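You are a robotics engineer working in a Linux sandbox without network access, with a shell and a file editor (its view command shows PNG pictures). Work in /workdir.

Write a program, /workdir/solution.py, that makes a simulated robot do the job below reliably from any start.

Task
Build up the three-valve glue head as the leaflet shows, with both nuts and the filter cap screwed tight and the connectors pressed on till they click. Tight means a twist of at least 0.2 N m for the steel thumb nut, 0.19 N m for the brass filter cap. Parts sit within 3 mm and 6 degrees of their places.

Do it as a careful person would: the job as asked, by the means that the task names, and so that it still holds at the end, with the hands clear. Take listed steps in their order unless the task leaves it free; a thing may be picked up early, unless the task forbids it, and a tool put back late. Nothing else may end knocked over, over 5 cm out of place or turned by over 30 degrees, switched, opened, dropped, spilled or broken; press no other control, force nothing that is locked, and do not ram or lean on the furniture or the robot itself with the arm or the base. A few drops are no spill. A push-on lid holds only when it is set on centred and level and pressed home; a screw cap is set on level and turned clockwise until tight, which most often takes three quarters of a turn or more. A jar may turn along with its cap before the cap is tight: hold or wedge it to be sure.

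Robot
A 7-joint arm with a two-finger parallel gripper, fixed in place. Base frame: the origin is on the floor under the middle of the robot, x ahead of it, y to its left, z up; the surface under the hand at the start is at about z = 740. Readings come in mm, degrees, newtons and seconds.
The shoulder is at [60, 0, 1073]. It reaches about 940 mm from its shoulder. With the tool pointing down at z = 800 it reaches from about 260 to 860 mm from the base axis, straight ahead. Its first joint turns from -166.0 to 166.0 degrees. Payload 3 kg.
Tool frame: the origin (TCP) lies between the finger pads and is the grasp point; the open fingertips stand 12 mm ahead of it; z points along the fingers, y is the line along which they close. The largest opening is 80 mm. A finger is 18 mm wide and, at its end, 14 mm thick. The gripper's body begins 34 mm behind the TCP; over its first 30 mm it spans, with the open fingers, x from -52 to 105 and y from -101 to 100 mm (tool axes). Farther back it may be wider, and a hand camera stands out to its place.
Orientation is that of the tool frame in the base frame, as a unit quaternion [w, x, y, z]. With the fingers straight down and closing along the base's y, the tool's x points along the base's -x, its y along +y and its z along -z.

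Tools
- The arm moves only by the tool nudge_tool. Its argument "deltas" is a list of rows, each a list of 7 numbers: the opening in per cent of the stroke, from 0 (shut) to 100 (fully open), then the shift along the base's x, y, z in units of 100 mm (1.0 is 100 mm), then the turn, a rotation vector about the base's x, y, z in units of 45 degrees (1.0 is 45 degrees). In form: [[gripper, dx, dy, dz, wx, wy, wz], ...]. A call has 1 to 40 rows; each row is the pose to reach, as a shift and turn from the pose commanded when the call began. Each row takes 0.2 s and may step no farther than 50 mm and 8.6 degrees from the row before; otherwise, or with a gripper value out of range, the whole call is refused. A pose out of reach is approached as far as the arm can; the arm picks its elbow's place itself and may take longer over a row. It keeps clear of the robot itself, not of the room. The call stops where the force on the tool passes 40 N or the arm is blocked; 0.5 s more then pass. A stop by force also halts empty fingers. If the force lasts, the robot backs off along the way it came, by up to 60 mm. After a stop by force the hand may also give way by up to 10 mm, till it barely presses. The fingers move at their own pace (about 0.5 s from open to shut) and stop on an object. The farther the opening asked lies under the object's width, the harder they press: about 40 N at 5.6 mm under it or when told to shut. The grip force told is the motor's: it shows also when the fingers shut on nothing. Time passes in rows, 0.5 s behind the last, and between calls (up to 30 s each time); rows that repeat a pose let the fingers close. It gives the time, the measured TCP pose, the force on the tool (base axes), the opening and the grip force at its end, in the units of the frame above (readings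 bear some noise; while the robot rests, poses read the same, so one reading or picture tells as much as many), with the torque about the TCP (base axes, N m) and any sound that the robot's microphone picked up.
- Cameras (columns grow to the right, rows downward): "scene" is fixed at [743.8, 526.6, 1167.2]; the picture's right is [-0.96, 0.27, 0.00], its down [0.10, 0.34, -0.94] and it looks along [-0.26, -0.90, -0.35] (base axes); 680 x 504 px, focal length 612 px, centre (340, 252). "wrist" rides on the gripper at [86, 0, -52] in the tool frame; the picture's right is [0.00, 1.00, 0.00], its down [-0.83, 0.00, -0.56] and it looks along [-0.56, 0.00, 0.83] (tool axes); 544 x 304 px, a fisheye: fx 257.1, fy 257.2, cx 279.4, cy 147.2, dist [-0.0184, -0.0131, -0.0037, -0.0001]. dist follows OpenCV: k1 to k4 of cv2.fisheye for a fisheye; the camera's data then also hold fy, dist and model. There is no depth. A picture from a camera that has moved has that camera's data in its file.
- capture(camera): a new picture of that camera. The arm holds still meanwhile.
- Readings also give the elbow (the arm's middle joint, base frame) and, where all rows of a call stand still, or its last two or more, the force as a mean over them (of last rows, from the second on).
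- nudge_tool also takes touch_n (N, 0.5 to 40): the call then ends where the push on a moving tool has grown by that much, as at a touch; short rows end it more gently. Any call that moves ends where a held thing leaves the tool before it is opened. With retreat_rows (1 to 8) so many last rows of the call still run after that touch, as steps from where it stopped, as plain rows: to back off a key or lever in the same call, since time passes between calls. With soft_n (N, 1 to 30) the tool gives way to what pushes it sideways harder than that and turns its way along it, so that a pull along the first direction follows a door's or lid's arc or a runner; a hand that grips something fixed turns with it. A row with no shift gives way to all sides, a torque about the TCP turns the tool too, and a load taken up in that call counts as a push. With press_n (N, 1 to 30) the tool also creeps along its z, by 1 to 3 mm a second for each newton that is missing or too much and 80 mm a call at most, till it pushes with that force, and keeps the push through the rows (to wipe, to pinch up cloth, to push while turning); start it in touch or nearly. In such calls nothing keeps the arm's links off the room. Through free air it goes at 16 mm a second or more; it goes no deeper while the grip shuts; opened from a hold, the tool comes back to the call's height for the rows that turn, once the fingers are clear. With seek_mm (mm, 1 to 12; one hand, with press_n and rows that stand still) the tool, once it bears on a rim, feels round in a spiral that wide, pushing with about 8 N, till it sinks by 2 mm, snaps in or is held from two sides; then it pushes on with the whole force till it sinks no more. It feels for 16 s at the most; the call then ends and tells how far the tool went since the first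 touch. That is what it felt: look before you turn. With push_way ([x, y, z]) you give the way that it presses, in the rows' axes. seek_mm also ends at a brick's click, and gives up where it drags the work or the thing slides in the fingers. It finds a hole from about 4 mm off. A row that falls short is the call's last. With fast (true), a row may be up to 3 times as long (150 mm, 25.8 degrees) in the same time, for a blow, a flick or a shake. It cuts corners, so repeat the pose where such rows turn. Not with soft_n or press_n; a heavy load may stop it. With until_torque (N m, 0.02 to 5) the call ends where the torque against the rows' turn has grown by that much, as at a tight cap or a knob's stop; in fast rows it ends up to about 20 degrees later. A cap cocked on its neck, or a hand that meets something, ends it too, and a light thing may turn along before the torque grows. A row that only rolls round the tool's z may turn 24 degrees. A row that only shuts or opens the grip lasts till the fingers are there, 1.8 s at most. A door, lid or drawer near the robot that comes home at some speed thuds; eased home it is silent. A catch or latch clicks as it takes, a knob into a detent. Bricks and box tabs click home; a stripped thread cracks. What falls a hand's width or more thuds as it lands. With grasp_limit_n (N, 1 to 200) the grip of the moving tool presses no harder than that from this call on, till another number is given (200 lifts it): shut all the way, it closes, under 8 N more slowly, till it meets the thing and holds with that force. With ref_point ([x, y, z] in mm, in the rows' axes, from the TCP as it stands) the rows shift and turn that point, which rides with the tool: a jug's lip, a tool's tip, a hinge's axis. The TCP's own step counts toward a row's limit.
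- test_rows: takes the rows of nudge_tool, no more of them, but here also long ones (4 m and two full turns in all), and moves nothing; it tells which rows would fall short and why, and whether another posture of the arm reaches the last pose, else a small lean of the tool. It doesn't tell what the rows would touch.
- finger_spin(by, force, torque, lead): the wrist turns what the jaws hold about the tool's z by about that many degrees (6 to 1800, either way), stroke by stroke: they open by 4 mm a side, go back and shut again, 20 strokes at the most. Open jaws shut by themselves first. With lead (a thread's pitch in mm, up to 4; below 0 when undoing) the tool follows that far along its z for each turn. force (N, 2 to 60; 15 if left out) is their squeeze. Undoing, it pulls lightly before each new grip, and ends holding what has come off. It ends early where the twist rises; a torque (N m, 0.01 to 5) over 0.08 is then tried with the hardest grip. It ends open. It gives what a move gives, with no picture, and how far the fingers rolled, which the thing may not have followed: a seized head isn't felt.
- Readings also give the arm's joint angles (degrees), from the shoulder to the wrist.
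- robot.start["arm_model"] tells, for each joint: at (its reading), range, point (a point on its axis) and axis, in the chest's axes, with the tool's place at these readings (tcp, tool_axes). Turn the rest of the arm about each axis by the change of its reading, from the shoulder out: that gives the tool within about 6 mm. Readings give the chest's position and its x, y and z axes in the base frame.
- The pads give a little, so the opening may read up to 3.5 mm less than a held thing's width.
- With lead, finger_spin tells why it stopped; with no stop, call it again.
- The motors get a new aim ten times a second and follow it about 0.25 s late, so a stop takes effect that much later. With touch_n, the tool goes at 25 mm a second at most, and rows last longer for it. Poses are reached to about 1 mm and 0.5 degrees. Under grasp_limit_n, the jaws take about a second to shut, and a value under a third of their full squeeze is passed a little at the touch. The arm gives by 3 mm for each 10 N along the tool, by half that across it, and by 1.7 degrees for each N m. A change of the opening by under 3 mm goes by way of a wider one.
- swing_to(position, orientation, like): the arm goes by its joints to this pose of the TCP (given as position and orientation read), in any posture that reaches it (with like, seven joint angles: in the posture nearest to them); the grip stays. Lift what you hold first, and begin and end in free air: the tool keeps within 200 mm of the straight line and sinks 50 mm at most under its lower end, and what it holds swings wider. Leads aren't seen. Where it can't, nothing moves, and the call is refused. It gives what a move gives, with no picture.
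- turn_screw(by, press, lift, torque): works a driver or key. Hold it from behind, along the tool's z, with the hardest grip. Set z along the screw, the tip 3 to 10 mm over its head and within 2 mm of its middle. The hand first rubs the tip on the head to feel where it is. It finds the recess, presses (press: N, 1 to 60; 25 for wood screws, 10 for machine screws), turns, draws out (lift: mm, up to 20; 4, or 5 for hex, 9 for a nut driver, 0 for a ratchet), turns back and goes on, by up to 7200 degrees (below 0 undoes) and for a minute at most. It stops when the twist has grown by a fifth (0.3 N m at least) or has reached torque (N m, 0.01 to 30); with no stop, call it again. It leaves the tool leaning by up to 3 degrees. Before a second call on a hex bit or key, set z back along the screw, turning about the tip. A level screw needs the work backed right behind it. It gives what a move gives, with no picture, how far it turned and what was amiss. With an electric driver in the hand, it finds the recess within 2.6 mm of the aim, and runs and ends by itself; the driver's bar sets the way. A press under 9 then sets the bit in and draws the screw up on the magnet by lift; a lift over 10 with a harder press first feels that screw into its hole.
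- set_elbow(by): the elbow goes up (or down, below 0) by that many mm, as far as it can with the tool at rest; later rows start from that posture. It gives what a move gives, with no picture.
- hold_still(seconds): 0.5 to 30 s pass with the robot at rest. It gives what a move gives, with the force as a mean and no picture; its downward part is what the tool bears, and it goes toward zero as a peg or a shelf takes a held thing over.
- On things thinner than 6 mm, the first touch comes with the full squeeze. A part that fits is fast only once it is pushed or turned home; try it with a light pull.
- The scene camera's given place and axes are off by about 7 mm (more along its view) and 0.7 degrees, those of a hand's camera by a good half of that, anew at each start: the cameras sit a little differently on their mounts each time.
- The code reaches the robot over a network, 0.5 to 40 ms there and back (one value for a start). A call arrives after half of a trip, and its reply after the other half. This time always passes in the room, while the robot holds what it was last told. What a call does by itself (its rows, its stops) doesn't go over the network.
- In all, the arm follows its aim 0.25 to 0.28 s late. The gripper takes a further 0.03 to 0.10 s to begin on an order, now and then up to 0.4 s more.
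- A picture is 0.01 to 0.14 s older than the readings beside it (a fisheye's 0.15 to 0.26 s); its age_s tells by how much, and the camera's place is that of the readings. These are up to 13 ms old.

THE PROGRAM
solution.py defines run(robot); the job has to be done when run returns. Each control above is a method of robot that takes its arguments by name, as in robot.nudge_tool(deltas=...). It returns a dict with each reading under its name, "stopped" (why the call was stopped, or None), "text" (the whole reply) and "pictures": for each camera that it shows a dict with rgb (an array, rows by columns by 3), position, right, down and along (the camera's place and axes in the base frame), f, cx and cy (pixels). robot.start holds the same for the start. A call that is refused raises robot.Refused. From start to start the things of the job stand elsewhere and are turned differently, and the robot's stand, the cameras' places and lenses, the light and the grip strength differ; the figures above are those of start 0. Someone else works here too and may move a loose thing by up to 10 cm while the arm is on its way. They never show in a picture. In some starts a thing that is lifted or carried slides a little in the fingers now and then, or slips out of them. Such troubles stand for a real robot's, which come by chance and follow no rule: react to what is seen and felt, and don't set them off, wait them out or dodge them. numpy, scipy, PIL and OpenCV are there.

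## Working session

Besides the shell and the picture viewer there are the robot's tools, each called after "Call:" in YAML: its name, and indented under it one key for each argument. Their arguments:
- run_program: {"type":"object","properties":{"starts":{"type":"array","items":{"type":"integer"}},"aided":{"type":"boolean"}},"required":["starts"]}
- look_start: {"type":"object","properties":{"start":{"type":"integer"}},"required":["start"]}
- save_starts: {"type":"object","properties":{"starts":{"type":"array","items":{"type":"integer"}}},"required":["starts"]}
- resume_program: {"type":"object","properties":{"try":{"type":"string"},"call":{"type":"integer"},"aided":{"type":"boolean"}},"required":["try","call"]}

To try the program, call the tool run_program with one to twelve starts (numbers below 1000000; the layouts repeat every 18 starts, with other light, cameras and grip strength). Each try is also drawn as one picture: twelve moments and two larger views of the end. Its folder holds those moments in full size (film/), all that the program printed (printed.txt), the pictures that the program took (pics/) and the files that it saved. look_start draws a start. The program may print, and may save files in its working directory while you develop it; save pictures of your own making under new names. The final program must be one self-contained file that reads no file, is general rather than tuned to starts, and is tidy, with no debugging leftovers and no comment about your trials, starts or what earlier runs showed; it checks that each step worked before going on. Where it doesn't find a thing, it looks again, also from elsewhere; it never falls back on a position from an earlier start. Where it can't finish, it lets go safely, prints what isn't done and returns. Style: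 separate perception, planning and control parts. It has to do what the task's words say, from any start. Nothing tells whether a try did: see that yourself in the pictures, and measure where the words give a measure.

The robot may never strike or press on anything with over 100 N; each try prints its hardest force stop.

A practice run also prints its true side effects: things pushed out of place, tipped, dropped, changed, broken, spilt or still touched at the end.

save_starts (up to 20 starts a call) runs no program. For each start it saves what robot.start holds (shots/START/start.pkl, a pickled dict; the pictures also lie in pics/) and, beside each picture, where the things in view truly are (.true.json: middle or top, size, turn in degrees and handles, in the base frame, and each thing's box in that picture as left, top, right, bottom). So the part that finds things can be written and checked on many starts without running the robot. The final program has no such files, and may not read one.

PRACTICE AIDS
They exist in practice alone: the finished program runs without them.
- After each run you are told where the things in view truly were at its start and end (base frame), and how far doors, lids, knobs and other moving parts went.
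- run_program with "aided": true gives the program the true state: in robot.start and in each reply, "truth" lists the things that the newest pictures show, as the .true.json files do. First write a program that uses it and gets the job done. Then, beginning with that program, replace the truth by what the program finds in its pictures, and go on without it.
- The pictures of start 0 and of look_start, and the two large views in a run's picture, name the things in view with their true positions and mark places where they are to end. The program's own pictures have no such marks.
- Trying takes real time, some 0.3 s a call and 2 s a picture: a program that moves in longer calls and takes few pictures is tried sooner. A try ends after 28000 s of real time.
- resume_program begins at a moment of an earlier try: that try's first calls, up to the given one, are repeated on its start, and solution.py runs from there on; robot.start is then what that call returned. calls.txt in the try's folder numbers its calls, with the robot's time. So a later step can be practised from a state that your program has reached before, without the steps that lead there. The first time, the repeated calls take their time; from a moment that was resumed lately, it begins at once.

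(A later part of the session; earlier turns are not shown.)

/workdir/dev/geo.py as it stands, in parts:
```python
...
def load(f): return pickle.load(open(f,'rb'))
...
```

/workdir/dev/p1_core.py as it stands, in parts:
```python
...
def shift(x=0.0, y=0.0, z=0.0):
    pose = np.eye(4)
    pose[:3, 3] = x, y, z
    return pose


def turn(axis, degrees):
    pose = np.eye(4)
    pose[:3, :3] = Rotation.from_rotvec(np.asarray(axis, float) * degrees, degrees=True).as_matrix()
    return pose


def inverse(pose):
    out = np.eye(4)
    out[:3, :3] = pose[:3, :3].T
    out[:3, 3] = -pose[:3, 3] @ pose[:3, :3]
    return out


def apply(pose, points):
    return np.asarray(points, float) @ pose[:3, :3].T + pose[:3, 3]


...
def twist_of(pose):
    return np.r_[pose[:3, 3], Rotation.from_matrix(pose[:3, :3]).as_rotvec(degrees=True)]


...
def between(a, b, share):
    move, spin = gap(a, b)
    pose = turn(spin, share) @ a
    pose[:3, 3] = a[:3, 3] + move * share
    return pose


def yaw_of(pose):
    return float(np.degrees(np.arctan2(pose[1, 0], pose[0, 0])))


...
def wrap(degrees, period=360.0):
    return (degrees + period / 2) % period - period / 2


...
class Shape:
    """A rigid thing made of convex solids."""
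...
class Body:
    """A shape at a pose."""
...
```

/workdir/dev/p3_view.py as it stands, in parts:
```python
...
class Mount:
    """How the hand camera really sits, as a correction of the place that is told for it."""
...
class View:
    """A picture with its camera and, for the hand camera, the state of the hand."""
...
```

```bash
cd /workdir; cat dev/p3_view.py; cat dev/model0.py; cat dev/base.py
```

```text
# ----------------------------------------------------------------------------------------------
# Perception: cameras and the fitting of shapes to edges
# ----------------------------------------------------------------------------------------------


class Mount:
    """How the hand camera really sits, as a correction of the place that is told for it."""

    def __init__(self):
        self.correction = np.eye(4)
        self.zoom = 1.0


class View:
    """A picture with its camera and, for the hand camera, the state of the hand."""
    FIELD = np.radians(58)

    def __init__(self, picture, mount=None, tool=None, width=80.0):
        left, _, right = np.linalg.svd(np.array([picture[k] for k in ('right', 'down', 'along')], float).T)
        self.told = shift(*picture['position'])
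        self.told[:3, :3] = left @ right
        self.mount = mount or Mount()
        self.wobble = np.eye(4)
        self.focal = np.array([picture['f'], picture.get('fy', picture['f'])], float)
        self.centre = np.array([picture['cx'], picture['cy']], float)
        self.dist = np.array(picture['dist']) if picture.get('model') == 'fisheye' else None
        self.image = np.asarray(picture['rgb'])[..., :3].astype(np.float32)
        self.tool = tool
        self.fingers = [] if tool is None else [Body('hand', tool, hand_shape(width))]

    @property
    def pose(self):
        return self.told @ self.mount.correction @ self.wobble

    @property
    def eye(self):
        return self.pose[:3, 3]

    def bend(self, angle):
        k, square = self.dist, angle * angle
        return 1 + square * (k[0] + square * (k[1] + square * (k[2] + square * k[3])))

    def pixels(self, local):
        side = np.hypot(local[..., 0], local[..., 1]) + 1e-9
        if self.dist is None:
            scale = 1 / np.maximum(local[..., 2], 1e-3)
        else:
            angle = np.minimum(np.arctan2(side, local[..., 2]), 1.3)
            scale = angle * self.bend(angle) / side
        return local[..., :2] * scale[..., None] * self.focal * self.mount.zoom + self.centre

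    def project(self, points):
        return self.pixels(apply(inverse(self.pose), points))

    def rays(self, pixels):
        flat = (np.asarray(pixels, float) - self.centre) / self.focal / self.mount.zoom
        side = np.linalg.norm(flat, axis=-1, keepdims=True) + 1e-9
        angle = np.arctan(side) if self.dist is None else np.minimum(side, 1.15)
        if self.dist is not None:
            for _ in range(6):
                angle = np.minimum(side, 1.15) / self.bend(angle)
        return np.concatenate([flat / side * np.sin(angle), np.cos(angle)], -1) @ self.pose[:3, :3].T

    def on_level(self, pixels, z):
        rays = self.rays(pixels)
        return self.eye + rays * ((z - self.eye[2]) / np.minimum(rays[..., 2:], -1e-3))

    def frames(self, pixels, border=3):
        height, width = self.image.shape[:2]
        inside = ((pixels >= border) & (pixels <= (width - 1 - border, height - 1 - border))).all(-1)
        if self.dist is not None:
            inside &= np.linalg.norm((pixels - self.centre) / self.focal, axis=-1) < self.FIELD
        return inside

    def sees(self, points, others=()):
        seen = self.frames(self.project(points))
        for body in (*self.fingers, *others):
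            index = np.flatnonzero(seen)
            if len(index):
                seen[index] = ~body.hides(self.eye, points[index])
        return seen


def sample(image, pixels, how=cv2.INTER_LINEAR):
    pixels = np.asarray(pixels, np.float32)
    grid = pixels if pixels.ndim == 3 else pixels[None]
    values = cv2.remap(image, grid[..., 0], grid[..., 1], how, borderMode=cv2.BORDER_REPLICATE)
    return values if pixels.ndim == 3 else values[0]


def match_edges(view, body, others, span):
    """Seeks the picture's edge across each visible outline point of the body, up to span pixels off.

    Gives the points, the edge normals in the picture, the offsets found and their weights.
    """
    eye = view.eye
    local, tangents = body.shape.outline(apply(inverse(body.pose), eye))
    points = apply(body.pose, local)
    seen = view.sees(points, [body] + [o for o in others if o is not body])
    if not seen.any():
        return np.zeros((0, 3)), np.zeros((0, 2)), np.zeros(0), np.zeros(0)
    points, tangents = points[seen], tangents[seen] @ body.pose[:3, :3].T
    pixels = view.project(points)
    along = unit(view.project(points + 0.1 * tangents) - pixels)
    across = np.stack([along[:, 1], -along[:, 0]], 1)
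    steps = np.arange(-span - 1, span + 1.01, 0.25)
    line = pixels[:, None] + steps[:, None] * across[:, None]
    profile = sum(sample(view.image, line + k * along[:, None], cv2.INTER_CUBIC) for k in (-1, 0, 1)) / 3
    slope = np.linalg.norm(profile[:, 4:] - profile[:, :-4], axis=2)
    steps = steps[3:-3]
    before, here, after = slope[:, :-2], slope[:, 1:-1], slope[:, 2:]
    merit = np.sqrt(np.minimum(here, 90)) * np.exp(-(steps / span) ** 2) * ((here >= before) & (here >= after))
    pick = np.arange(len(points)), merit.argmax(1)
    curve = np.minimum(before[pick] - 2 * here[pick] + after[pick], -1e-6)
    offsets = steps[pick[1]] + 0.125 * np.clip((before[pick] - after[pick]) / curve, -1, 1)
    weights = np.clip((here[pick] - 5) / 20, 0, 1) * (merit[pick] > 0)
    return points, across, offsets, weights


def edge_rates(view, frame, points, across):
    """How far the edges move in the picture as the points follow a twist of the frame."""
    pixels = view.project(points)
    pull = np.stack([((view.project(points + 0.02 * axis) - pixels) * across).sum(1) / 0.02
                     for axis in frame[:3, :3].T], 1)
    return np.c_[pull, np.cross(apply(inverse(frame), points), pull) * np.pi / 180]


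def trust(offsets, weights, span):
    return weights / (1 + (offsets / max(0.45, 0.3 * span)) ** 2) ** 2 / 0.5 ** 2


def fit(body, views, doubt, others=(), spans=(4, 3, 2, 1.5)):
    """Moves the body till its outline lies on the edges of the views.

    doubt: how unsure its pose is, as six standard deviations in its own axes.
    Gives the share of the outline that found an edge.
    """
    first, stiffness = body.pose, np.diag(1 / np.maximum(doubt, 1e-3) ** 2)
    share = 0.0
    for span in spans:
        found = [(view, *match_edges(view, body, others, span)) for view in views]
        found = [f for f in found if len(f[1])]
        if sum(len(f[1]) for f in found) < 8:
            return 0.0
        rates = np.vstack([edge_rates(view, body.pose, points, across) for view, points, across, _, _ in found])
        offsets, weights = (np.concatenate([f[k] for f in found]) for k in (3, 4))
        drift, step = twist_of(inverse(first) @ body.pose), np.zeros(6)
        for width in (2 * span, span, span):
            weighed = rates.T * trust(offsets - rates @ step, weights, width)
            step = np.linalg.solve(weighed @ rates + stiffness, weighed @ offsets - stiffness @ drift)
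        body.pose = nudged(body.pose, step)
        share = float(np.mean(weights * np.exp(-((offsets - rates @ step) / 0.9) ** 2)))
    return share


def calibrate(views, bodies, doubts, spans=(4, 3, 2, 1.5, 1.5)):
    """Fits the camera's mount together with the bodies and the small pose errors of each view."""
    mount = views[0].mount
    sigma = np.r_[3, 3, 3, 0.5, 0.5, 0.5, ZOOM_DOUBT, np.ravel(doubts), np.tile(WOBBLE, len(views))]
    stiffness = np.diag(1 / np.maximum(sigma, 1e-4) ** 2)
    firsts = [b.pose for b in bodies]
    for span in spans:
        blocks = []
        for (v, view), (b, body) in itertools.product(enumerate(views), enumerate(bodies)):
            points, across, offsets, weights = match_edges(view, body, bodies, span)
            if len(points):
                rates = np.zeros((len(points), len(sigma)))
                at = 7 + 6 * (len(bodies) + v)
                rates[:, :6] = rates[:, at:at + 6] = -edge_rates(view, view.pose, points, across)
                rates[:, 6] = ((view.project(points) - view.centre) * across).sum(1)
                rates[:, 7 + 6 * b:13 + 6 * b] = edge_rates(view, body.pose, points, across)
                blocks.append((rates, offsets, weights))
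        rates, offsets, weights = (np.concatenate(part) for part in zip(*blocks))
        drift = np.concatenate([twist_of(mount.correction), [mount.zoom - 1]]
                               + [twist_of(inverse(f) @ b.pose) for f, b in zip(firsts, bodies)]
                               + [twist_of(view.wobble) for view in views])
        step = np.zeros(len(sigma))
        for width in (2 * span, span, span):
            weighed = rates.T * trust(offsets - rates @ step, weights, width) / 4
            step = np.linalg.solve(weighed @ rates + stiffness, weighed @ offsets - stiffness @ drift)
        mount.correction, mount.zoom = nudged(mount.correction, step[:6]), mount.zoom + step[6]
        twists = step[7:].reshape(-1, 6)
        for body, twist in zip(bodies, twists):
            body.pose = nudged(body.pose, twist)
        for view, twist in zip(views, twists[len(bodies):]):
            view.wobble = nudged(view.wobble, twist)
    return float(np.mean(weights * np.exp(-((offsets - rates @ step) / 0.9) ** 2)))

import pickle,glob,json
exec(open('/workdir/dev/p1_core.py').read())
exec(open('/workdir/dev/p3_view.py').read())
np.set_printoptions(precision=2,suppress=True,linewidth=170)
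ZOOM_DOUBT=0.01; WOBBLE=[.15,.15,.15,.04,.04,.04]
def hand_shape(w):
    s=[]
    for g in (1,-1):
        y=sorted([g*(w/2-1.5),g*(w/2+16)]);s.append(box(-10.5,10.5,*y,-14,13.5,edges='none'))
        y=sorted([g*(w/2),g*(w/2+28)]);s.append(box(-12,12,*y,-40,-10,edges='none'))
    s.append(box(-24,24,-102,102,-100,-32,edges='none'))
    return Shape(*s)
at=lambda x,y=0:shift(x,y,0)
GL=turn(X,90)
M=dict(
manifold=(lambda d:Shape(box(d['x0'],d['x1'],-d['hw'],d['hw'],d['zu'],d['zt'],edges='top'),box(d['bx0'],d['bx1'],-d['bw'],d['bw'],0,d['bz'],step=6),box(d['x0'],d['x1'],-20,20,0,d['zu'],edges='none'),
   *[rod(d['rs'],d['zt'],d['zs'],at(s*d['pitch']),rims=(0,1)) for s in(-.5,.5)],*[rod(d['bro'],d['zt'],d['zb'],at(s*d['pitch']),rims=(1,1)) for s in(-1,0,1)],*[rim(d['bri'],d['zb'],at(s*d['pitch'])) for s in(-1,0,1)],rod(d['pro'],d['zt'],d['zp'],at(d['px'])),rim(d['pri'],d['zp'],at(d['px']))),
   dict(x0=-94,x1=158,hw=23,zu=32,zt=56,bx0=-124,bx1=188,bw=37,bz=6,rs=4,zs=126,pitch=66,bro=6.5,bri=3.2,zb=67,pro=16,pri=12,zp=67,px=132.5)),
seal=(lambda d:Shape(rod(d['r'],0,d['h']),rim(d['ri'],d['h'])),dict(r=13,h=8,ri=7.3)),
tube=(lambda d:Shape(rod(d['rf'],0,d['hf']),rod(d['r'],d['hf'],d['h']),rod(d['rt'],d['h'],d['ht'],rims=(1,0)),rod(d['rtt'],d['ht'],d['htt'],rims=(0,1),sides=False)),dict(rf=14,hf=4,r=9.3,h=40,rt=4,ht=48,rtt=2.5,htt=51)),
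coil=(lambda d:Shape(box(-d['w'],d['w'],-d['l'],d['l'],0,d['h']),rim(d['ri'],d['h']),box(-d['lw'],d['lw'],d['ly'],-d['l'],0,d['lh']),box(-d['tw'],d['tw'],d['ty']-d['tt'],d['ty']+d['tt'],d['lh'],d['th'],step=2)),dict(w=17,l=17,h=34,ri=10.5,lw=11,ly=-43,lh=8,tw=6,ty=-31,tt=3.5,th=15)),
connector=(lambda d:Shape(box(-d['w'],d['w'],-d['l'],d['l'],0,d['h']),rim(d['ri'],d['h']),rod(d['gr'],d['l'],d['gl'],shift(0,0,d['gz'])@GL,rims=(0,0)),rod(d['gr2'],d['gl'],d['gl2'],shift(0,0,d['gz'])@GL,rims=(0,1))),dict(w=11,l=11,h=24,ri=2.7,gr=6,gl=17,gz=13,gr2=4.5,gl2=21)),
nut=(lambda d:Shape(rod(d['r'],d['h0'],d['h']),rim(d['ri'],d['h']),rod(d['r0'],0,d['h0'],rims=(1,0))),dict(r=13,h=16,h0=4,r0=10,ri=4)),
cap=(lambda d:Shape(rod(d['r'],0,d['h']),rod(d['rt'],d['h'],d['ht'],rims=(0,1),sides=False)),dict(r=19,h=41,rt=16,ht=44)),
filter=(lambda d:Shape(rod(d['r'],0,d['h']),rim(d['ri'],d['h'])),dict(r=11,h=46,ri=8)),
bar=(lambda d:Shape(box(-d['l'],d['l'],-d['w'],d['w'],0,d['h']),*[rim(d['ra'] if k%2 else d['rb'],d['h'],at(k*d['p'])) for k in range(-2,3)]),dict(l=79,w=12,h=10,ra=5,rb=5,p=33)),
plunger=(lambda d:Shape(rod(d['r'],d['h0'],d['h'],rims=(1,0)),rod(d['rt'],d['h'],d['ht'],rims=(0,1),sides=False)),dict(r=6,h0=24,h=48.5,rt=4.5,ht=50)),
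rack=(lambda d:Shape(box(-d['l'],d['l'],-d['w'],d['w'],0,d['h'])),dict(l=68,w=16,h=28)),
)
SHAPES={k:f(d) for k,(f,d) in M.items()}
def mkview(f,mount):
    r=pickle.load(open(f,'rb'));T=shift(*r['p']);T[:3,:3]=r['R']
    v=View(r['pic'],mount,T,r['width']);v.name=f.split('/')[-1][:-4];return v
def P(x,y,yaw=0,z=740): return shift(x,y,z)@turn(Z,yaw)
def overlay(view,bodies,sc=3,crop=None,others=None):
    im=cv2.resize(view.image.astype(np.uint8)[:,:,::-1],None,fx=sc,fy=sc,interpolation=cv2.INTER_CUBIC)
    for b in bodies:
        pts=match_edges(view,b,bodies if others is None else others,2)[0]
        if len(pts):
            for u in view.project(pts): cv2.circle(im,tuple(np.round(((u+.5)*sc-.5)*4).astype(int)),4,(0,0,255) if b.kind!='bar' else (0,255,255),-1,cv2.LINE_AA,2)
    if crop is not None:
        u=view.project(crop[0]);h=crop[1]
        im=cv2.copyMakeBorder(im,*[int(h*sc)]*4,cv2.BORDER_CONSTANT)
        x,y=np.round(np.clip(u,0,view.image.shape[1::-1])*sc).astype(int);im=im[y:y+2*int(h*sc),x:x+2*int(h*sc)]
    return im
def grid(ims,cols,out='/workdir/view/m.png'):
    h=max(i.shape[0] for i in ims); w=max(i.shape[1] for i in ims)
    m=np.zeros(((len(ims)+cols-1)//cols*h,cols*w,3),np.uint8)
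    for k,i in enumerate(ims): m[k//cols*h:k//cols*h+i.shape[0],k%cols*w:k%cols*w+i.shape[1]]=i
    cv2.imwrite(out,m)
def fitdims(kind,bodies,views,allb,keys=None,spans=(2.5,2,1.5,1.5),prior=1.5):
    f,d=M[kind];keys=keys or list(d)
    for span in spans:
        J=[];r=[];w=[]
        for b in bodies:
            for v in views:
                if np.linalg.norm(v.eye-b.middle)>330: continue
                pts,ac,off,wt=match_edges(v,b,allb,span)
                if len(pts)<3: continue
                eye=apply(inverse(b.pose),v.eye);loc=apply(inverse(b.pose),pts)
                o0=b.shape.outline(eye)[0];idx=np.argmin(((loc[:,None]-o0[None])**2).sum(2),1)
                cols=[]
                for k in keys:
                    col=np.zeros(len(pts))
                    for e in (1e-4,-1e-4):
                        kk=(k,e)
                        if kk not in cache: cache[kk]=f({**d,k:d[k]+e})
                        o1=cache[kk].outline(eye)[0]
                        if len(o1)==len(o0):
                            col=((v.project(apply(b.pose,o1[idx]))-v.project(pts))*ac).sum(1)/e
                            if abs(col).max()<50: break
                            col=np.zeros(len(pts))
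                    cols.append(col)
                J.append(np.array(cols).T);r.append(off);w.append(wt)
        J=np.vstack(J);r=np.concatenate(r);w=np.concatenate(w);s=np.zeros(len(keys))
        for wd in (2*span,span,span):
            W=J.T*trust(r-J@s,w,wd);s=np.linalg.solve(W@J+np.eye(len(keys))/prior**2,W@r)
        for k,x in zip(keys,s): d[k]+=x
        cache.clear()
        SHAPES[kind]=f(d)
        for b in allb:
            if b.kind==kind:b.shape=SHAPES[kind]
    print(kind,{k:round(float(x),2) for k,x in d.items()})
cache={}
import numpy as np, cv2, json, pickle, time, os
from scipy.spatial.transform import Rotation as Rot
DOWN=np.diag([-1.,1.,-1.])
def rz(d): return Rot.from_euler('z',d,degrees=True).as_matrix()
def ry(d): return Rot.from_euler('y',d,degrees=True).as_matrix()
def rx(d): return Rot.from_euler('x',d,degrees=True).as_matrix()
def q2m(q): return Rot.from_quat([q[1],q[2],q[3],q[0]]).as_matrix()
CAM_P=np.array([86.,0,-52.])
CAM_R=np.array([[0,1,0],[-.827,0,-.562],[-.562,0,.827]]).T
class Arm:
    def __init__(s,robot):
        s.r=robot; s.last=robot.start; s.grip=100.; s.n=0; s.log=[]
    @property
    def p(s): return np.array(s.last['position'],float)
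    @property
    def R(s): return q2m(s.last['orientation'])
    def rows(s,p,R,step=40,astep=8):
        d=np.asarray(p,float)-s.p; w=Rot.from_matrix(R@s.R.T).as_rotvec(degrees=True)
        n=int(max(1,np.ceil(np.linalg.norm(d)/step),np.ceil(np.linalg.norm(w)/astep)))
        return [[s.grip,*(d*k/n/100),*(w*k/n/45)] for k in range(1,n+1)]
    def go(s,p,R=None,step=40,astep=8,hold=0,**kw):
        if R is None: R=s.R
        rows=s.rows(p,R,step,astep)
        rows+= [rows[-1]]*hold
        s.last=s.r.nudge_tool(deltas=[[float(x) for x in r] for r in rows[:40]],**kw)
        if s.last['stopped']: print('STOP',s.last['stopped'])
        return s.last
    def setgrip(s,g,n=1,**kw):
        s.grip=float(g)
        s.last=s.r.nudge_tool(deltas=[[s.grip,0,0,0,0,0,0]]*n,**kw); return s.last
    def shot(s,name,cam='wrist'):
        o=s.r.capture(camera=cam)
        pic=o['pictures'][cam]
        rec=dict(pic=dict(pic),p=s.p,R=s.R,truth=o.get('truth'),width=s.last['width'],joints=s.last['joint angles'])
        pickle.dump(rec,open(f'{name}.pkl','wb'))
        cv2.imwrite(f'{name}.png',pic['rgb'][:,:,::-1])
        return o
    def lookat(s,target,dist,yaw,pitch):
        # camera looks at the target; pitch = camera axis's angle from straight down
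        R=rz(yaw)@ry(34.2-pitch)@DOWN
        ax=R@CAM_R[:,2]
        p=np.asarray(target,float)-ax*dist-R@CAM_P
        return p,R
```

View /workdir/start0/pics/000_scene.png

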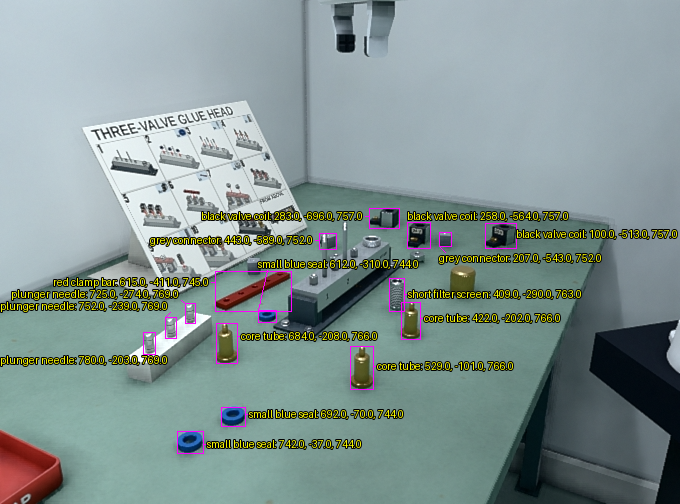

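View /workdir/start0/pics/000_wrist.png

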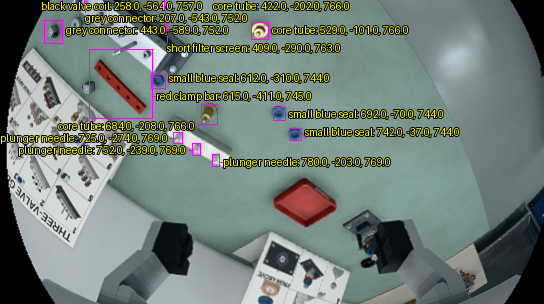

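```bash
cd /workdir; ls runs runs/005_start0 | head -120; ls shots/0 shots/0/pics; cat dev/cal2.py | head -50; python -c "
import pickle
B=pickle.load(open('dev/B1.pkl','rb'));print(B)" | head -c 5000
```

```text
runs:
002_start1
003_start0
004_start0
005_start0
006_start0
007_start0
008_start0

runs/005_start0:
bar_0_0.pkl
bar_0_0.png
bar_0_45.pkl
bar_0_45.png
c0.pkl
c0.png
c1.pkl
c1.png
c10.pkl
c10.png
c11.pkl
c11.png
c12.pkl
c12.png
c2.pkl
c2.png
c3.pkl
c3.png
c4.pkl
c4.png
c5.pkl
c5.png
c6.pkl
c6.png
c7.pkl
c7.png
c8.pkl
c8.png
c9.pkl
c9.png
calls.txt
cap_0_0.pkl
cap_0_0.png
cap_0_45.pkl
cap_0_45.png
coil_-40_0.pkl
coil_-40_0.png
coil_-40_45.pkl
coil_-40_45.png
coil_50_0.pkl
coil_50_0.png
coil_50_45.pkl
coil_50_45.png
conn_-40_0.pkl
conn_-40_0.png
conn_-40_45.pkl
conn_-40_45.png
film
film.png
filt_0_0.pkl
filt_0_0.png
filt_0_45.pkl
filt_0_45.png
nut_0_0.pkl
nut_0_0.png
nut_0_45.pkl
nut_0_45.png
pics
plung_30_0.pkl
plung_30_0.png
plung_30_45.pkl
plung_30_45.png
printed.txt
s0.pkl
s0.png
s1.pkl
s1.png
s2.pkl
s2.png
s3.pkl
s3.png
seal_40_0.pkl
seal_40_0.png
seal_40_45.pkl
seal_40_45.png
solution.py
tube_30_0.pkl
tube_30_0.png
tube_30_45.pkl
tube_30_45.png
shots/0:
pics
start.pkl

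shots/0/pics:
000_scene.json
000_scene.png
000_scene.true.json
000_wrist.json
000_wrist.png
000_wrist.true.json
from model0 import *
import model0
mount=Mount();mount.correction=nudged(np.eye(4),np.load('x0.npy')[:6])
views=[mkview(f,mount) for f in sorted(glob.glob('../runs/005_start0/*.pkl')) if not f.endswith(('s0.pkl','s1.pkl','s3.pkl'))]
M['manifold'][1].update(bw=35,bz=4,bx0=-124,bx1=188);M['rack'][1].update(l=69,w=17,h=30);M['plunger'][1].update(h0=26)
SHAPES.update({k:f(d) for k,(f,d) in M.items()})
B0=pickle.load(open('B0.pkl','rb'));B=[Body(k,p) for k,p in B0]
doubts=[[3,3,0,0,0,3 if b.kind in('manifold','coil','bar','connector','rack') else 0] for b in B]
for it in range(4):
    print(calibrate(views,B,doubts,(2,1.5)),twist_of(mount.correction),mount.zoom.round(4))
    for k in M: fitdims(k,[b for b in B if b.kind==k],views,B,spans=(2.5,1.5) if it<2 else (1.5,))
print(calibrate(views,B,doubts,(2,1.5)),twist_of(mount.correction),mount.zoom.round(4))
D=[]
for b,(k,p) in zip(B,B0): print(k,b.place-p[:3,3],round(wrap(yaw_of(b.pose)-yaw_of(p)),2));D.append(b.place-p[:3,3])
print(np.mean(D[1:17],0),np.std(D[1:17],0))
W=np.array([twist_of(v.wobble) for v in views]);print(W.std(0)*10)
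pickle.dump(([(b.kind,b.pose) for b in B],{k:d for k,(f,d) in M.items()},mount.correction,mount.zoom),open('B1.pkl','wb'))
([('manifold', array([[-7.07172031e-01,  7.07041525e-01,  7.90834808e-10,
         4.96922788e+02],
       [-7.07041525e-01, -7.07172031e-01,  1.13690253e-08,
        -3.37940725e+02],
       [ 8.59762926e-09,  7.48070368e-09,  1.00000000e+00,
         7.40000000e+02],
       [ 0.00000000e+00,  0.00000000e+00,  0.00000000e+00,
         1.00000000e+00]])), ('seal', array([[-6.69130606e-01, -7.43144825e-01,  1.11485688e-09,
         6.92788943e+02],
       [ 7.43144825e-01, -6.69130606e-01,  6.46176578e-10,
        -7.01115870e+01],
       [ 2.65782080e-10,  1.26087665e-09,  1.00000000e+00,
         7.40000000e+02],
       [ 0.00000000e+00,  0.00000000e+00,  0.00000000e+00,
         1.00000000e+00]])), ('plunger', array([[-6.01815023e-01,  7.98635510e-01, -4.10639297e-10,
         7.79786164e+02],
       [-7.98635510e-01, -6.01815023e-01,  3.97843281e-10,
        -2.03017565e+02],
       [ 7.06028736e-11,  5.67379188e-10,  1.00000000e+00,
         7.44000000e+02],
       [ 0.00000000e+00,  0.00000000e+00,  0.00000000e+00,
         1.00000000e+00]])), ('tube', array([[-4.69471563e-01, -8.82947593e-01,  7.70656535e-11,
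         5.29453892e+02],
       [ 8.82947593e-01, -4.69471563e-01,  1.64558658e-10,
        -1.00852484e+02],
       [-1.09116538e-10,  1.45300544e-10,  1.00000000e+00,
         7.40000000e+02],
       [ 0.00000000e+00,  0.00000000e+00,  0.00000000e+00,
         1.00000000e+00]])), ('coil', array([[-7.44755294e-01, -6.67337660e-01,  9.33273654e-11,
         2.50024859e+02],
       [ 6.67337660e-01, -7.44755294e-01, -3.21988877e-09,
        -5.73117104e+02],
       [ 2.21825909e-09, -2.33574834e-09,  1.00000000e+00,
         7.40000001e+02],
       [ 0.00000000e+00,  0.00000000e+00,  0.00000000e+00,
         1.00000000e+00]])), ('seal', array([[-1.00000000e+00,  3.48334444e-14,  4.23137865e-10,
         6.12177496e+02],
       [-3.48334500e-14, -1.00000000e+00, -1.31714429e-11,
        -3.09701246e+02],
       [ 4.23137865e-10, -1.31714429e-11,  1.00000000e+00,
         7.40000000e+02],
       [ 0.00000000e+00,  0.00000000e+00,  0.00000000e+00,
         1.00000000e+00]])), ('plunger', array([[-6.01815023e-01,  7.98635510e-01, -2.51657496e-10,
         7.52697784e+02],
       [-7.98635510e-01, -6.01815023e-01,  4.22175071e-10,
        -2.38683139e+02],
       [ 1.85712741e-10,  4.55053912e-10,  1.00000000e+00,
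         7.44000000e+02],
       [ 0.00000000e+00,  0.00000000e+00,  0.00000000e+00,
         1.00000000e+00]])), ('tube', array([[ 8.57167301e-01, -5.15038075e-01, -1.73017713e-09,
         6.84207804e+02],
       [ 5.15038075e-01,  8.57167301e-01,  1.54865373e-09,
        -2.08334446e+02],
       [ 6.85435623e-10, -2.21856243e-09,  1.00000000e+00,
         7.40000000e+02],
       [ 0.00000000e+00,  0.00000000e+00,  0.00000000e+00,
         1.00000000e+00]])), ('coil', array([[ 6.18073601e-01, -7.86120235e-01, -8.55546859e-10,
         2.73221704e+02],
       [ 7.86120235e-01,  6.18073601e-01, -8.52921997e-10,
        -6.87623107e+02],
       [ 1.19929017e-09, -1.45394128e-10,  1.00000000e+00,
         7.40000000e+02],
       [ 0.00000000e+00,  0.00000000e+00,  0.00000000e+00,
         1.00000000e+00]])), ('seal', array([[-9.13545458e-01, -4.06736643e-01,  8.73532354e-10,
         7.42361595e+02],
       [ 4.06736643e-01, -9.13545458e-01,  4.03810394e-10,
        -3.69933867e+01],
       [ 6.33767030e-10,  7.24196768e-10,  1.00000000e+00,
         7.40000000e+02],
       [ 0.00000000e+00,  0.00000000e+00,  0.00000000e+00,
         1.00000000e+00]])), ('plunger', array([[-6.01815023e-01,  7.98635510e-01, -1.29288196e-10,
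         7.25402493e+02],
       [-7.98635510e-01, -6.01815023e-01,  7.43434442e-10,
        -2.74405152e+02],
       [ 5.15925566e-10,  5.50664160e-10,  1.00000000e+00,
         7.44000000e+02],
       [ 0.00000000e+00,  0.00000000e+00,  0.00000000e+00,
         1.00000000e+00]])), ('tube', array([[-9.94521895e-01,  1.04528463e-01,  1.59504769e-09,
         4.22360725e+02],
       [-1.04528463e-01, -9.94521895e-01,  7.36030990e-10,
        -2.01868192e+02],
       [ 1.66324604e-09,  5.65271051e-10,  1.00000000e+00,
         7.40000000e+02],
       [ 0.00000000e+00,  0.00000000e+00,  0.00000000e+00,
         1.00000000e+00]])), ('coil', array([[-3.79606219e-01, -9.25148160e-01, -9.22680452e-11,
         8.83642669e+01],
       [ 9.25148160e-01, -3.79606219e-01, -7.16503555e-10,
        -5.17529954e+02],
       [ 6.27846422e-10, -3.57350818e-10,  1.00000000e+00,
         7.40000000e+02],
       [ 0.00000000e+00,  0.00000000e+00,  0.00000000e+00,
         1.00000000e+00]])), ('bar', array([[-7.80911230e-01,  6.24642018e-01, -3.06383530e-09,
         6.15096945e+02],
       [-6.24642018e-01, -7.80911230e-01,  3.34158032e-09,
        -4.10919081e+02],
       [-3.05291917e-10,  4.52327787e-09,  1.00000000e+00,
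         7.40000000e+02],
       [ 0.00000000e+00,  0.00000000e+00,  0.00000000e+00,
         1.00000000e+00]])), ('filter', array([[ 8.98794046e-01,  4.38371147e-01, -1.31
```

```bash
cd /workdir; grep -h -m3 -B1 -A6 "stopped in row" runs/00[678]_start0/printed.txt | cut -c1-900 | head -50; head -c 1500 runs/008_start0/calls.txt; cat solution.py; python - <<'E'
import pickle,numpy as np
B,D,mc,z=pickle.load(open('dev/B1.pkl','rb'))
for k,p in B: print(k,p[:3,3].round(1),round(np.degrees(np.arctan2(p[1,0],p[0,0])),1))
for k,d in D.items(): print(k,{a:round(float(b),2) for a,b in d.items()})
s=pickle.load(open('shots/0/start.pkl','rb'));print(s.keys());print(s['arm_model'])
E
```

```text
   err [ 0.37 -0.46  0.5 ] [-0.04  0.11  0.03]
STOP stopped in row 29: the force on the tool changed by as much as was asked; the commanded pose now lies on the row's line, as far along as the tool got
90 0 [ 1.05 -0.54 81.9 ] [0.1, -0.7, 1.3] [0.01, -0.02, 0.03] 3.8 32.4
t: 32.4
position: [495.8, -338.3, 821.9]
orientation: [-0.001, -0.383, 0.924, 0.0]
wrist_force: [0.1, -0.7, 1.3]
torque: [0.01, -0.02, 0.03]
--
chest axes: [[1.0, 0.0, 0.0], [0.0, 1.0, 0.0], [0.0, 0.0, 1.0]]
stopped in row 29: the force on the tool changed by as much as was asked; the commanded pose now lies on the row's line, as far along as the tool got
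   err [ 0.67 -0.66 -0.5 ] [-0.05  0.16 -0.39]
   err [-0.03  0.44  0.5 ] [-0.07  0.14  0.12]
   err [-0.63 -0.56 -0.5 ] [ 0.35 -0.56  0.11]
STOP stopped in row 31: the force on the tool changed by as much as was asked; the commanded pose now lies on the row's line, as far along as the tool got
90 6 [-0.01  0.94 78.8 ] [-0.5, 0.8, -0.1] [0.03, 0.0, -0.01] 3.1 43.0
   err [-0.53  1.94  0.2 ] [0.09 0.07 0.21]
   err [ 0.77 -0.06  0.3 ] [ 0.02  0.16 -0.37]
   err [ 0.37 -0.66 -0.8 ] [-0.13 -0.39  0.05]
STOP stopped in row 29: the force on the tool changed by as much as was asked; the commanded pose now lies on the row's line, as far along as the tool got
120 0 [ 0.63  0.45 82.1 ] [-0.8, 0.1, 0.7] [-0.02, -0.08, 0.02] 4.0 53.7
1 2.7 s nudge_tool
2 3.7 s nudge_tool
3 4.6 s nudge_tool
4 5.5 s nudge_tool
5 6.5 s nudge_tool
6 7.4 s nudge_tool
7 8.3 s nudge_tool
8 9.3 s nudge_tool
9 10.2 s nudge_tool
10 11.2 s nudge_tool
11 12.1 s nudge_tool
12 13.0 s nudge_tool
13 13.9 s nudge_tool
14 14.9 s nudge_tool
15 15.8 s nudge_tool
16 16.8 s nudge_tool
17 17.7 s nudge_tool
18 18.6 s nudge_tool
19 19.6 s nudge_tool
20 20.5 s nudge_tool
21 21.4 s nudge_tool
22 22.4 s nudge_tool
23 23.3 s nudge_tool
24 24.2 s nudge_tool
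25 25.2 s nudge_tool
26 26.1 s nudge_tool
27 27.0 s nudge_tool
28 28.0 s nudge_tool
29 28.9 s nudge_tool
30 29.8 s nudge_tool
31 30.8 s nudge_tool
32 31.7 s nudge_tool
33 32.6 s nudge_tool
34 33.6 s nudge_tool
35 34.5 s nudge_tool
36 35.4 s nudge_tool
37 36.4 s nudge_tool
38 37.3 s nudge_tool
39 38.2 s nudge_tool
40 39.2 s nudge_tool
41 40.1 s nudge_tool
42 41.0 s nudge_tool
43 42.0 s nudge_tool
44 42.9 s nudge_tool
45 43.8 s nudge_tool
46 44.8 s nudge_tool
47 45.7 s nudge_tool
48 46.6 s nudge_tool
49 47.6 s nudge_tool
50 48.5 s nudge_tool
51 49.4 s nudge_tool
52 50.4 s nudge_tool
53 51.3 s nudge_tool
54 52.2 s nudge_tool
55 53.2 s nudge_tool
56 54.1 s nudge_tool
57 55.0 s nudge_tool
58 56.0 s nudge_tool
59 56.9 s nudge_tool
60 57.9 s nudge_tool
61 58.8 s nudge_tool
62 60.3 s nudge_tool
63 61.9 s nudge_tool
64 63.4 s nudge_tool
65 64.9 s nudge_tool
66 66.5 s nudge_tool
67 68.0 s nudge_tool
68 69.5 s nudge_tool
69 71.0 s nudge_tool
70 72.6 s nudge_tool
71 74.1 s nudge_tool
72 75.7 s nudge_tool
73 77import sys,os,time
sys.path.insert(0,'/workdir/dev')
from base import *
np.set_printoptions(precision=2,suppress=True)
O=np.array([496.93,-337.94,740]);RM=rz(-135)
def W(x,y,z): return O+RM@np.array([x,y,z],float)
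def run(robot):
    a=Arm(robot)
    R=rz(-45+90)@DOWN
    a.go(W(0,0,200),R,hold=2)
    p0=a.p;R0=a.R;c=np.zeros(6);log=[]
    def step(d,n=1,**kw):
        nonlocal c
        d=np.array(d,float);c=c+d
        a.last=robot.nudge_tool(deltas=[[100,*map(float,d[:3]/100*k/n),*map(float,d[3:]/45*k/n)] for k in range(1,n+1)]+[[100,*map(float,d[:3]/100),*map(float,d[3:]/45)]],**kw)
        m=np.r_[a.p-p0,Rot.from_matrix(a.R@R0.T).as_rotvec(degrees=True)]
        print(c,m,a.last['joint angles'],a.last['t'])
    for ax in (0,1,2):
        for s in (1,)*8+(-1,)*8: step(np.eye(6)[ax]*.4*s)
    for s in (1,)*6+(-1,)*6: step(np.eye(6)[3]*.15*s)
    for s in (-1,)*5+(1,)*5: step(np.eye(6)[2]*8*s,4)
    for s in (-1,)*5+(1,)*5: step(np.eye(6)[2]*8*s,4,touch_n=5)
manifold [ 496.9 -337.9  740. ] -135.0
seal [692.8 -70.1 740. ] 132.0
plunger [ 779.8 -203.   744. ] -127.0
tube [ 529.5 -100.9  740. ] 118.0
coil [ 250.  -573.1  740. ] 138.1
seal [ 612.2 -309.7  740. ] -180.0
plunger [ 752.7 -238.7  744. ] -127.0
tube [ 684.2 -208.3  740. ] 31.0
coil [ 273.2 -687.6  740. ] 51.8
seal [742.4 -37.  740. ] 156.0
plunger [ 725.4 -274.4  744. ] -127.0
tube [ 422.4 -201.9  740. ] -174.0
coil [  88.4 -517.5  740. ] 112.3
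bar [ 615.1 -410.9  740. ] -141.3
filter [ 410.  -290.4  740. ] -26.0
connector [ 439.2 -590.8  740. ] 118.7
connector [ 209.6 -537.9  740. ] -24.1
nut [ 298.9 -468.8  740. ] 0.0
nut [ 448.5 -501.7  740. ] 0.0
cap [ 283.5 -315.6  740. ] 0.0
rack [ 752.2 -239.2  740. ] -127.3
manifold {'x0': -93.1, 'x1': 157.21, 'hw': 23.15, 'zu': 32.0, 'zt': 56.47, 'bx0': -123.92, 'bx1': 187.85, 'bw': 34.36, 'bz': 1.95, 'rs': 3.88, 'zs': 126.37, 'pitch': 65.08, 'bro': 6.28, 'bri': 3.57, 'zb': 67.82, 'pro': 15.61, 'pri': 11.38, 'zp': 67.96, 'px': 131.94}
seal {'r': 12.86, 'h': 8.07, 'ri': 7.41}
tube {'rf': 13.68, 'hf': 6.14, 'r': 9.36, 'h': 39.28, 'rt': 3.86, 'ht': 48.0, 'rtt': 1.76, 'htt': 50.7}
coil {'w': 16.73, 'l': 16.75, 'h': 34.2, 'ri': 10.06, 'lw': 10.78, 'ly': -42.69, 'lh': 9.82, 'tw': 6.12, 'ty': -30.91, 'tt': 3.74, 'th': 15.76}
connector {'w': 10.59, 'l': 10.62, 'h': 23.83, 'ri': 1.53, 'gr': 6.55, 'gl': 17.0, 'gz': 14.18, 'gr2': 5.0, 'gl2': 20.09}
nut {'r': 13.41, 'h': 15.21, 'h0': 5.76, 'r0': 8.58, 'ri': 4.13}
cap {'r': 19.87, 'h': 39.71, 'rt': 16.61, 'ht': 43.05}
filter {'r': 10.13, 'h': 46.28, 'ri': 7.89}
bar {'l': 78.88, 'w': 11.84, 'h': 9.72, 'ra': 4.66, 'rb': 5.07, 'p': 32.52}
plunger {'r': 5.96, 'h0': 24.61, 'h': 48.51, 'rt': 4.38, 'ht': 49.34}
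rack {'l': 69.23, 'w': 17.99, 'h': 28.53}
dict_keys(['stopped', 'text', 't', 'position', 'orientation', 'wrist_force', 'torque', 'width', 'finger_force', 'joint angles', 'elbow', 'chest position', 'chest axes', 'pictures', 'arm_model'])
{'at': [-5.7, -11.94, -1.92, 120.97, -0.42, 70.96, -7.45], 'range': [[-164.0, 164.0], [-99.0, 99.0], [-164.0, 164.0], [6.0, 174.0], [-164.0, 164.0], [-33.0, 179.0], [-209.0, 119.0]], 'point': [[60.0, 0.0, 0.0], [60.0, 0.0, 0.0], [-5.0, 6.5, 309.2], [75.0, -4.3, 326.2], [461.5, -55.4, 279.0], [461.5, -55.4, 279.0], [548.8, -66.8, 172.0]], 'axis': [[0.0, 0.0, 1.0], [0.0994, 0.995, 0.0], [-0.2058, 0.0206, 0.9784], [0.132, 0.9912, 0.0069], [0.9373, -0.1226, -0.3261], [0.1296, 0.9916, 0.0], [0.0001, 0.0, -1.0]], 'slides': [False, False, False, False, False, False, False], 'tcp': [548.8, -66.8, 72.0], 'tool_axes': [[-1.0, 0.0, -0.0001], [0.0, 1.0, 0.0], [0.0001, 0.0, -1.0]]}
```

```bash
cd /workdir/dev; cat > p2_kit.py <<'E'
# ----------------------------------------------------------------------------------------------
# The kit and the hand
#
# A part's frame has its origin in the middle of its foot, with z up as it is fitted. The manifold's
# origin is on the table under valve 2, with x toward the filter port and y away from its front.
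# ----------------------------------------------------------------------------------------------

TABLE = 740.0
VALVES = (-65.0, 0.0, 65.0)
STUDS = (-32.5, 32.5)
PORT = 132.0
RACK_SLOTS = (-45.0, 0.0, 45.0)
GLAND = shift(z=14) @ turn(X, 90)

SHAPES = {
    'manifold': Shape(
        box(-93, 157, -23, 23, 32, 56.3, edges='top'), box(-93, 157, -20, 20, 0, 32, edges='none'),
        box(-124, 188, -34.5, 34.5, 0, 3, step=6),
        *[rod(3.9, 56, 126.3, shift(x), rims=(False, True)) for x in STUDS],
        *[rod(6.3, 56, 68, shift(x)) for x in VALVES], *[rim(3.5, 68, shift(x)) for x in VALVES],
        rod(15.6, 56, 68, shift(PORT)), rim(11.4, 68, shift(PORT))),
    'seal': Shape(rod(12.9, 0, 8), rim(7.4, 8)),
    'plunger': Shape(rod(6, 25, 48.5, rims=(True, False)), rod(4.4, 48.5, 49.5, rims=(False, True), sides=False),
                     rod(1.5, 0, 25, rims=(False, False), sides=False)),
    'tube': Shape(rod(13.7, 0, 6.1), rod(9.4, 6, 39.4), rod(3.9, 39.4, 48, rims=(True, False)),
                  rod(1.8, 48, 50.8, rims=(False, True), sides=False)),
    'coil': Shape(box(-16.8, 16.8, -16.8, 16.8, 0, 34.1), rim(10.1, 34.1), box(-10.8, 10.8, -42.7, -16.8, 0, 9.9),
                  box(-6.1, 6.1, -34.7, -27.3, 9.9, 15.8, step=2)),
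    'bar': Shape(box(-78.9, 78.9, -11.9, 11.9, 0, 9.8), *[rim(5.1, 9.8, shift(x)) for x in VALVES],
                 *[rim(4.7, 9.8, shift(x)) for x in STUDS]),
    'nut': Shape(rod(13.4, 5.7, 15.2), rim(4.1, 15.2), rod(8.6, 0, 5.7, rims=(True, False))),
    'connector': Shape(box(-10.7, 10.7, -10.7, 10.7, 0, 23.9), rod(6.5, 10.7, 17, GLAND, rims=(False, False)),
                       rod(5, 17, 20.5, GLAND, rims=(False, True))),
    'filter': Shape(rod(10.4, 0, 46.2), rim(7.9, 46.2)),
    'cap': Shape(rod(19.9, 0, 39.8), rod(16.6, 39.8, 43, rims=(False, True), sides=False)),
    'rack': Shape(box(-69.2, 69.2, -18, 18, 0, 28.6)),
}


def hand_shape(width):
    """The fingers and the underside of the gripper, a little too large, as they hide things."""
    solids = [box(-24, 24, -102, 102, -100, -32, edges='none')]
    for side in (1, -1):
        solids.append(box(-10.5, 10.5, *sorted([side * (width / 2 - 1.5), side * (width / 2 + 16)]), -14, 13.5,
                          edges='none'))
        solids.append(box(-12, 12, *sorted([side * width / 2, side * (width / 2 + 28)]), -40, -10, edges='none'))
    return Shape(*solids)


E
cat > x_arm.py <<'E'
DOWN = np.diag([-1.0, 1.0, -1.0, 1.0])
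class Arm:
    def __init__(self, robot):
        self.robot = robot
        self.reading = robot.start
        self.aim = self.pose
        self.opening = float(self.reading['width'])
        self.verbose=False
    @property
    def pose(self):
        w, x, y, z = self.reading['orientation']
        pose = shift(*self.reading['position'])
        pose[:3, :3] = Rotation.from_quat([x, y, z, w]).as_matrix()
        return pose
    @property
    def width(self): return float(self.reading['width'])
    def send(self, poses, **options):
        rows = []
        for pose in poses:
            move, spin = gap(self.aim, pose)
            rows.append([float(v) for v in (np.clip(self.opening / 0.8,0,100), *move / 100, *spin / 45)])
        self.reading = self.robot.nudge_tool(deltas=rows, **options)
        self.aim = self.pose if self.reading['stopped'] or 'press_n' in options or 'soft_n' in options else poses[-1]
        return not self.reading['stopped']
    def line(self, start, goal, step=45.0, angle=8.0):
        move, spin = gap(start, goal)
        count = int(max(1, np.ceil(np.linalg.norm(move) / step), np.ceil(np.linalg.norm(spin) / angle)))
        return [between(start, goal, k / count) for k in range(1, count + 1)]
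    def move(self, *goals, step=45.0, angle=8.0, rest=0, **options):
        poses=[self.aim]
        for g in goals: poses+=self.line(poses[-1],g,step,angle)
        poses=poses[1:]+[poses[-1]]*rest
        for k in range(0,len(poses),20 if len(poses)>40 else 40):
            if not self.send(poses[k:k+(20 if len(poses)>40 else 40)],**options): 
                print('  STOP',self.reading['stopped']);return False
        return True
    def grip(self,opening,rows=1,**options):
        self.opening=opening
        return self.send([self.aim]*rows,**options)
    def view(self,mount,name=None):
        pic=self.robot.capture(camera='wrist')['pictures']['wrist']
        if name:
            import pickle
            pickle.dump(dict(pic=dict(pic),p=self.pose[:3,3],R=self.pose[:3,:3],width=self.width,joints=self.reading['joint angles']),open(name+'.pkl','wb'))
            cv2.imwrite(name+'.png',pic['rgb'][:,:,::-1])
        return View(pic,mount,self.pose,self.width)
    def say(self,tag,frame=np.eye(4)):
        r=self.reading
        print(tag,'p',apply(inverse(frame),r['position']).round(1),'F',r['wrist_force'],'T',r['torque'],'w',r['width'],'ff',r['finger_force'],'t',r['t'],'|',' / '.join(l for l in r['text'].split('\n') if not l.startswith(('t:','position','orientation','wrist_force','torque','width','finger_force','joint','elbow','chest','truth')))[:400])
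E
cat > x_head.py <<'E'
for _f in ('p1_core','p2_kit','p3_view','x_arm'): exec(open('/workdir/dev/%s.py'%_f).read())
import pickle
np.set_printoptions(precision=2,suppress=True,linewidth=200)
ZOOM_DOUBT=0.01; WOBBLE=[.15,.15,.15,.04,.04,.04]
_B,_D,_mc,_z=pickle.load(open('/workdir/dev/B1.pkl','rb'))
MOUNT=Mount();MOUNT.correction=_mc
B=[Body(k,p) for k,p in _B]+[Body('connector',shift(601+5*np.sin(np.radians(14)),-502+5*np.cos(np.radians(14)),740)@turn(Z,-14))]
MAN=B[0].pose
def of(kind): return [b for b in B if b.kind==kind]
def high(p,z=930):
    q=p.copy();q[2,3]=z;return q
def tool(frame,z,yaw): return frame@shift(z=z)@turn(Z,yaw)@DOWN
def j7(p):
    return -wrap(yaw_of(p@DOWN)-np.degrees(np.arctan2(p[1,3],p[0,3]-60))-45)-45
def best_yaw(frame,yaws): return min(yaws,key=lambda y:abs(j7(tool(frame,0,y))+20))
def travel(a,goal,**kw):
    m=high(a.aim);n=high(goal)
    mids=[]
    if abs(j7(m)-j7(n))>150:
        az=lambda p:np.degrees(np.arctan2(p[1,3],p[0,3]-60))
        c=between(m,n,.5);c=shift(*c[:3,3])@turn(Z,az(c)-(j7(m)+j7(n))/2)@DOWN;mids=[c]
    return a.move(m,*mids,n,goal,**kw)
def settle(a,goal,tol=.45,tries=6):
    a.move(goal,rest=3)
    for k in range(tries):
        e=goal[:3,3]-a.pose[:3,3]
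        if np.hypot(*e[:2])<tol: break
        a.move(shift(*(e*[.8,.8,0]))@a.aim,rest=1)
    return k,e
def pick(a,grip,opening,force=200,hover=40):
    a.opening=opening
    travel(a,shift(z=hover)@grip)
    a.move(shift(z=6)@grip,step=25);print('settle',settle(a,grip))
    a.grip(0,grasp_limit_n=force,rows=3);a.say('gripped',shift(z=740))
    return a.pose
E
cat > ../solution.py <<'E'
exec(open('/workdir/dev/x_head.py').read())
def put(a,seat,hold,mouth,opening,name):
    # hold: part pose in tool frame
    goal=seat@inverse(hold)
    travel(a,shift(z=mouth+3)@goal)
    print('settle',settle(a,shift(z=mouth+3)@goal))
    a.view(MOUNT,name+'_hover')
    a.move(shift(z=-mouth-3-3)@a.aim,step=4,touch_n=5)
    a.say('down',MAN);print('   part at',twist_of(inverse(seat)@a.pose@hold)[:3])
    a.grip(opening,rows=2)
    a.move(shift(z=45)@a.aim,step=20,rest=2)
    a.view(MOUNT,name+'_after')
def run(robot):
    a=Arm(robot)
    for kind,z,gz,mouth,op,w,force in (('seal',56,13,12,36,26,15),('plunger',43,44,25,24,12,20),('tube',64,33,29,32,19,30)):
      for k,(b,x) in enumerate(zip(of(kind),VALVES)):
        seat=MAN@shift(x,0,z)
        py=best_yaw(MAN,[90+49,90-49,90+131,90-131])
        gy=best_yaw(b.pose,[0,180] if kind=='plunger' else range(0,360,30))
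        g=tool(b.pose,gz,gy)
        print('==',kind,k,py,gy)
        got=pick(a,g,op+8,force)
        hold=inverse(got)@shift(*b.place)@turn(Z,yaw_of(got@DOWN));hold[1,3]=0
        a.move(shift(z=40)@a.aim,step=15);a.say('lifted')
        put(a,seat@turn(Z,py),hold,mouth,w+7,f'{kind}{k}')
    a.move(high(a.aim))
E
```

```text
(no output)
```

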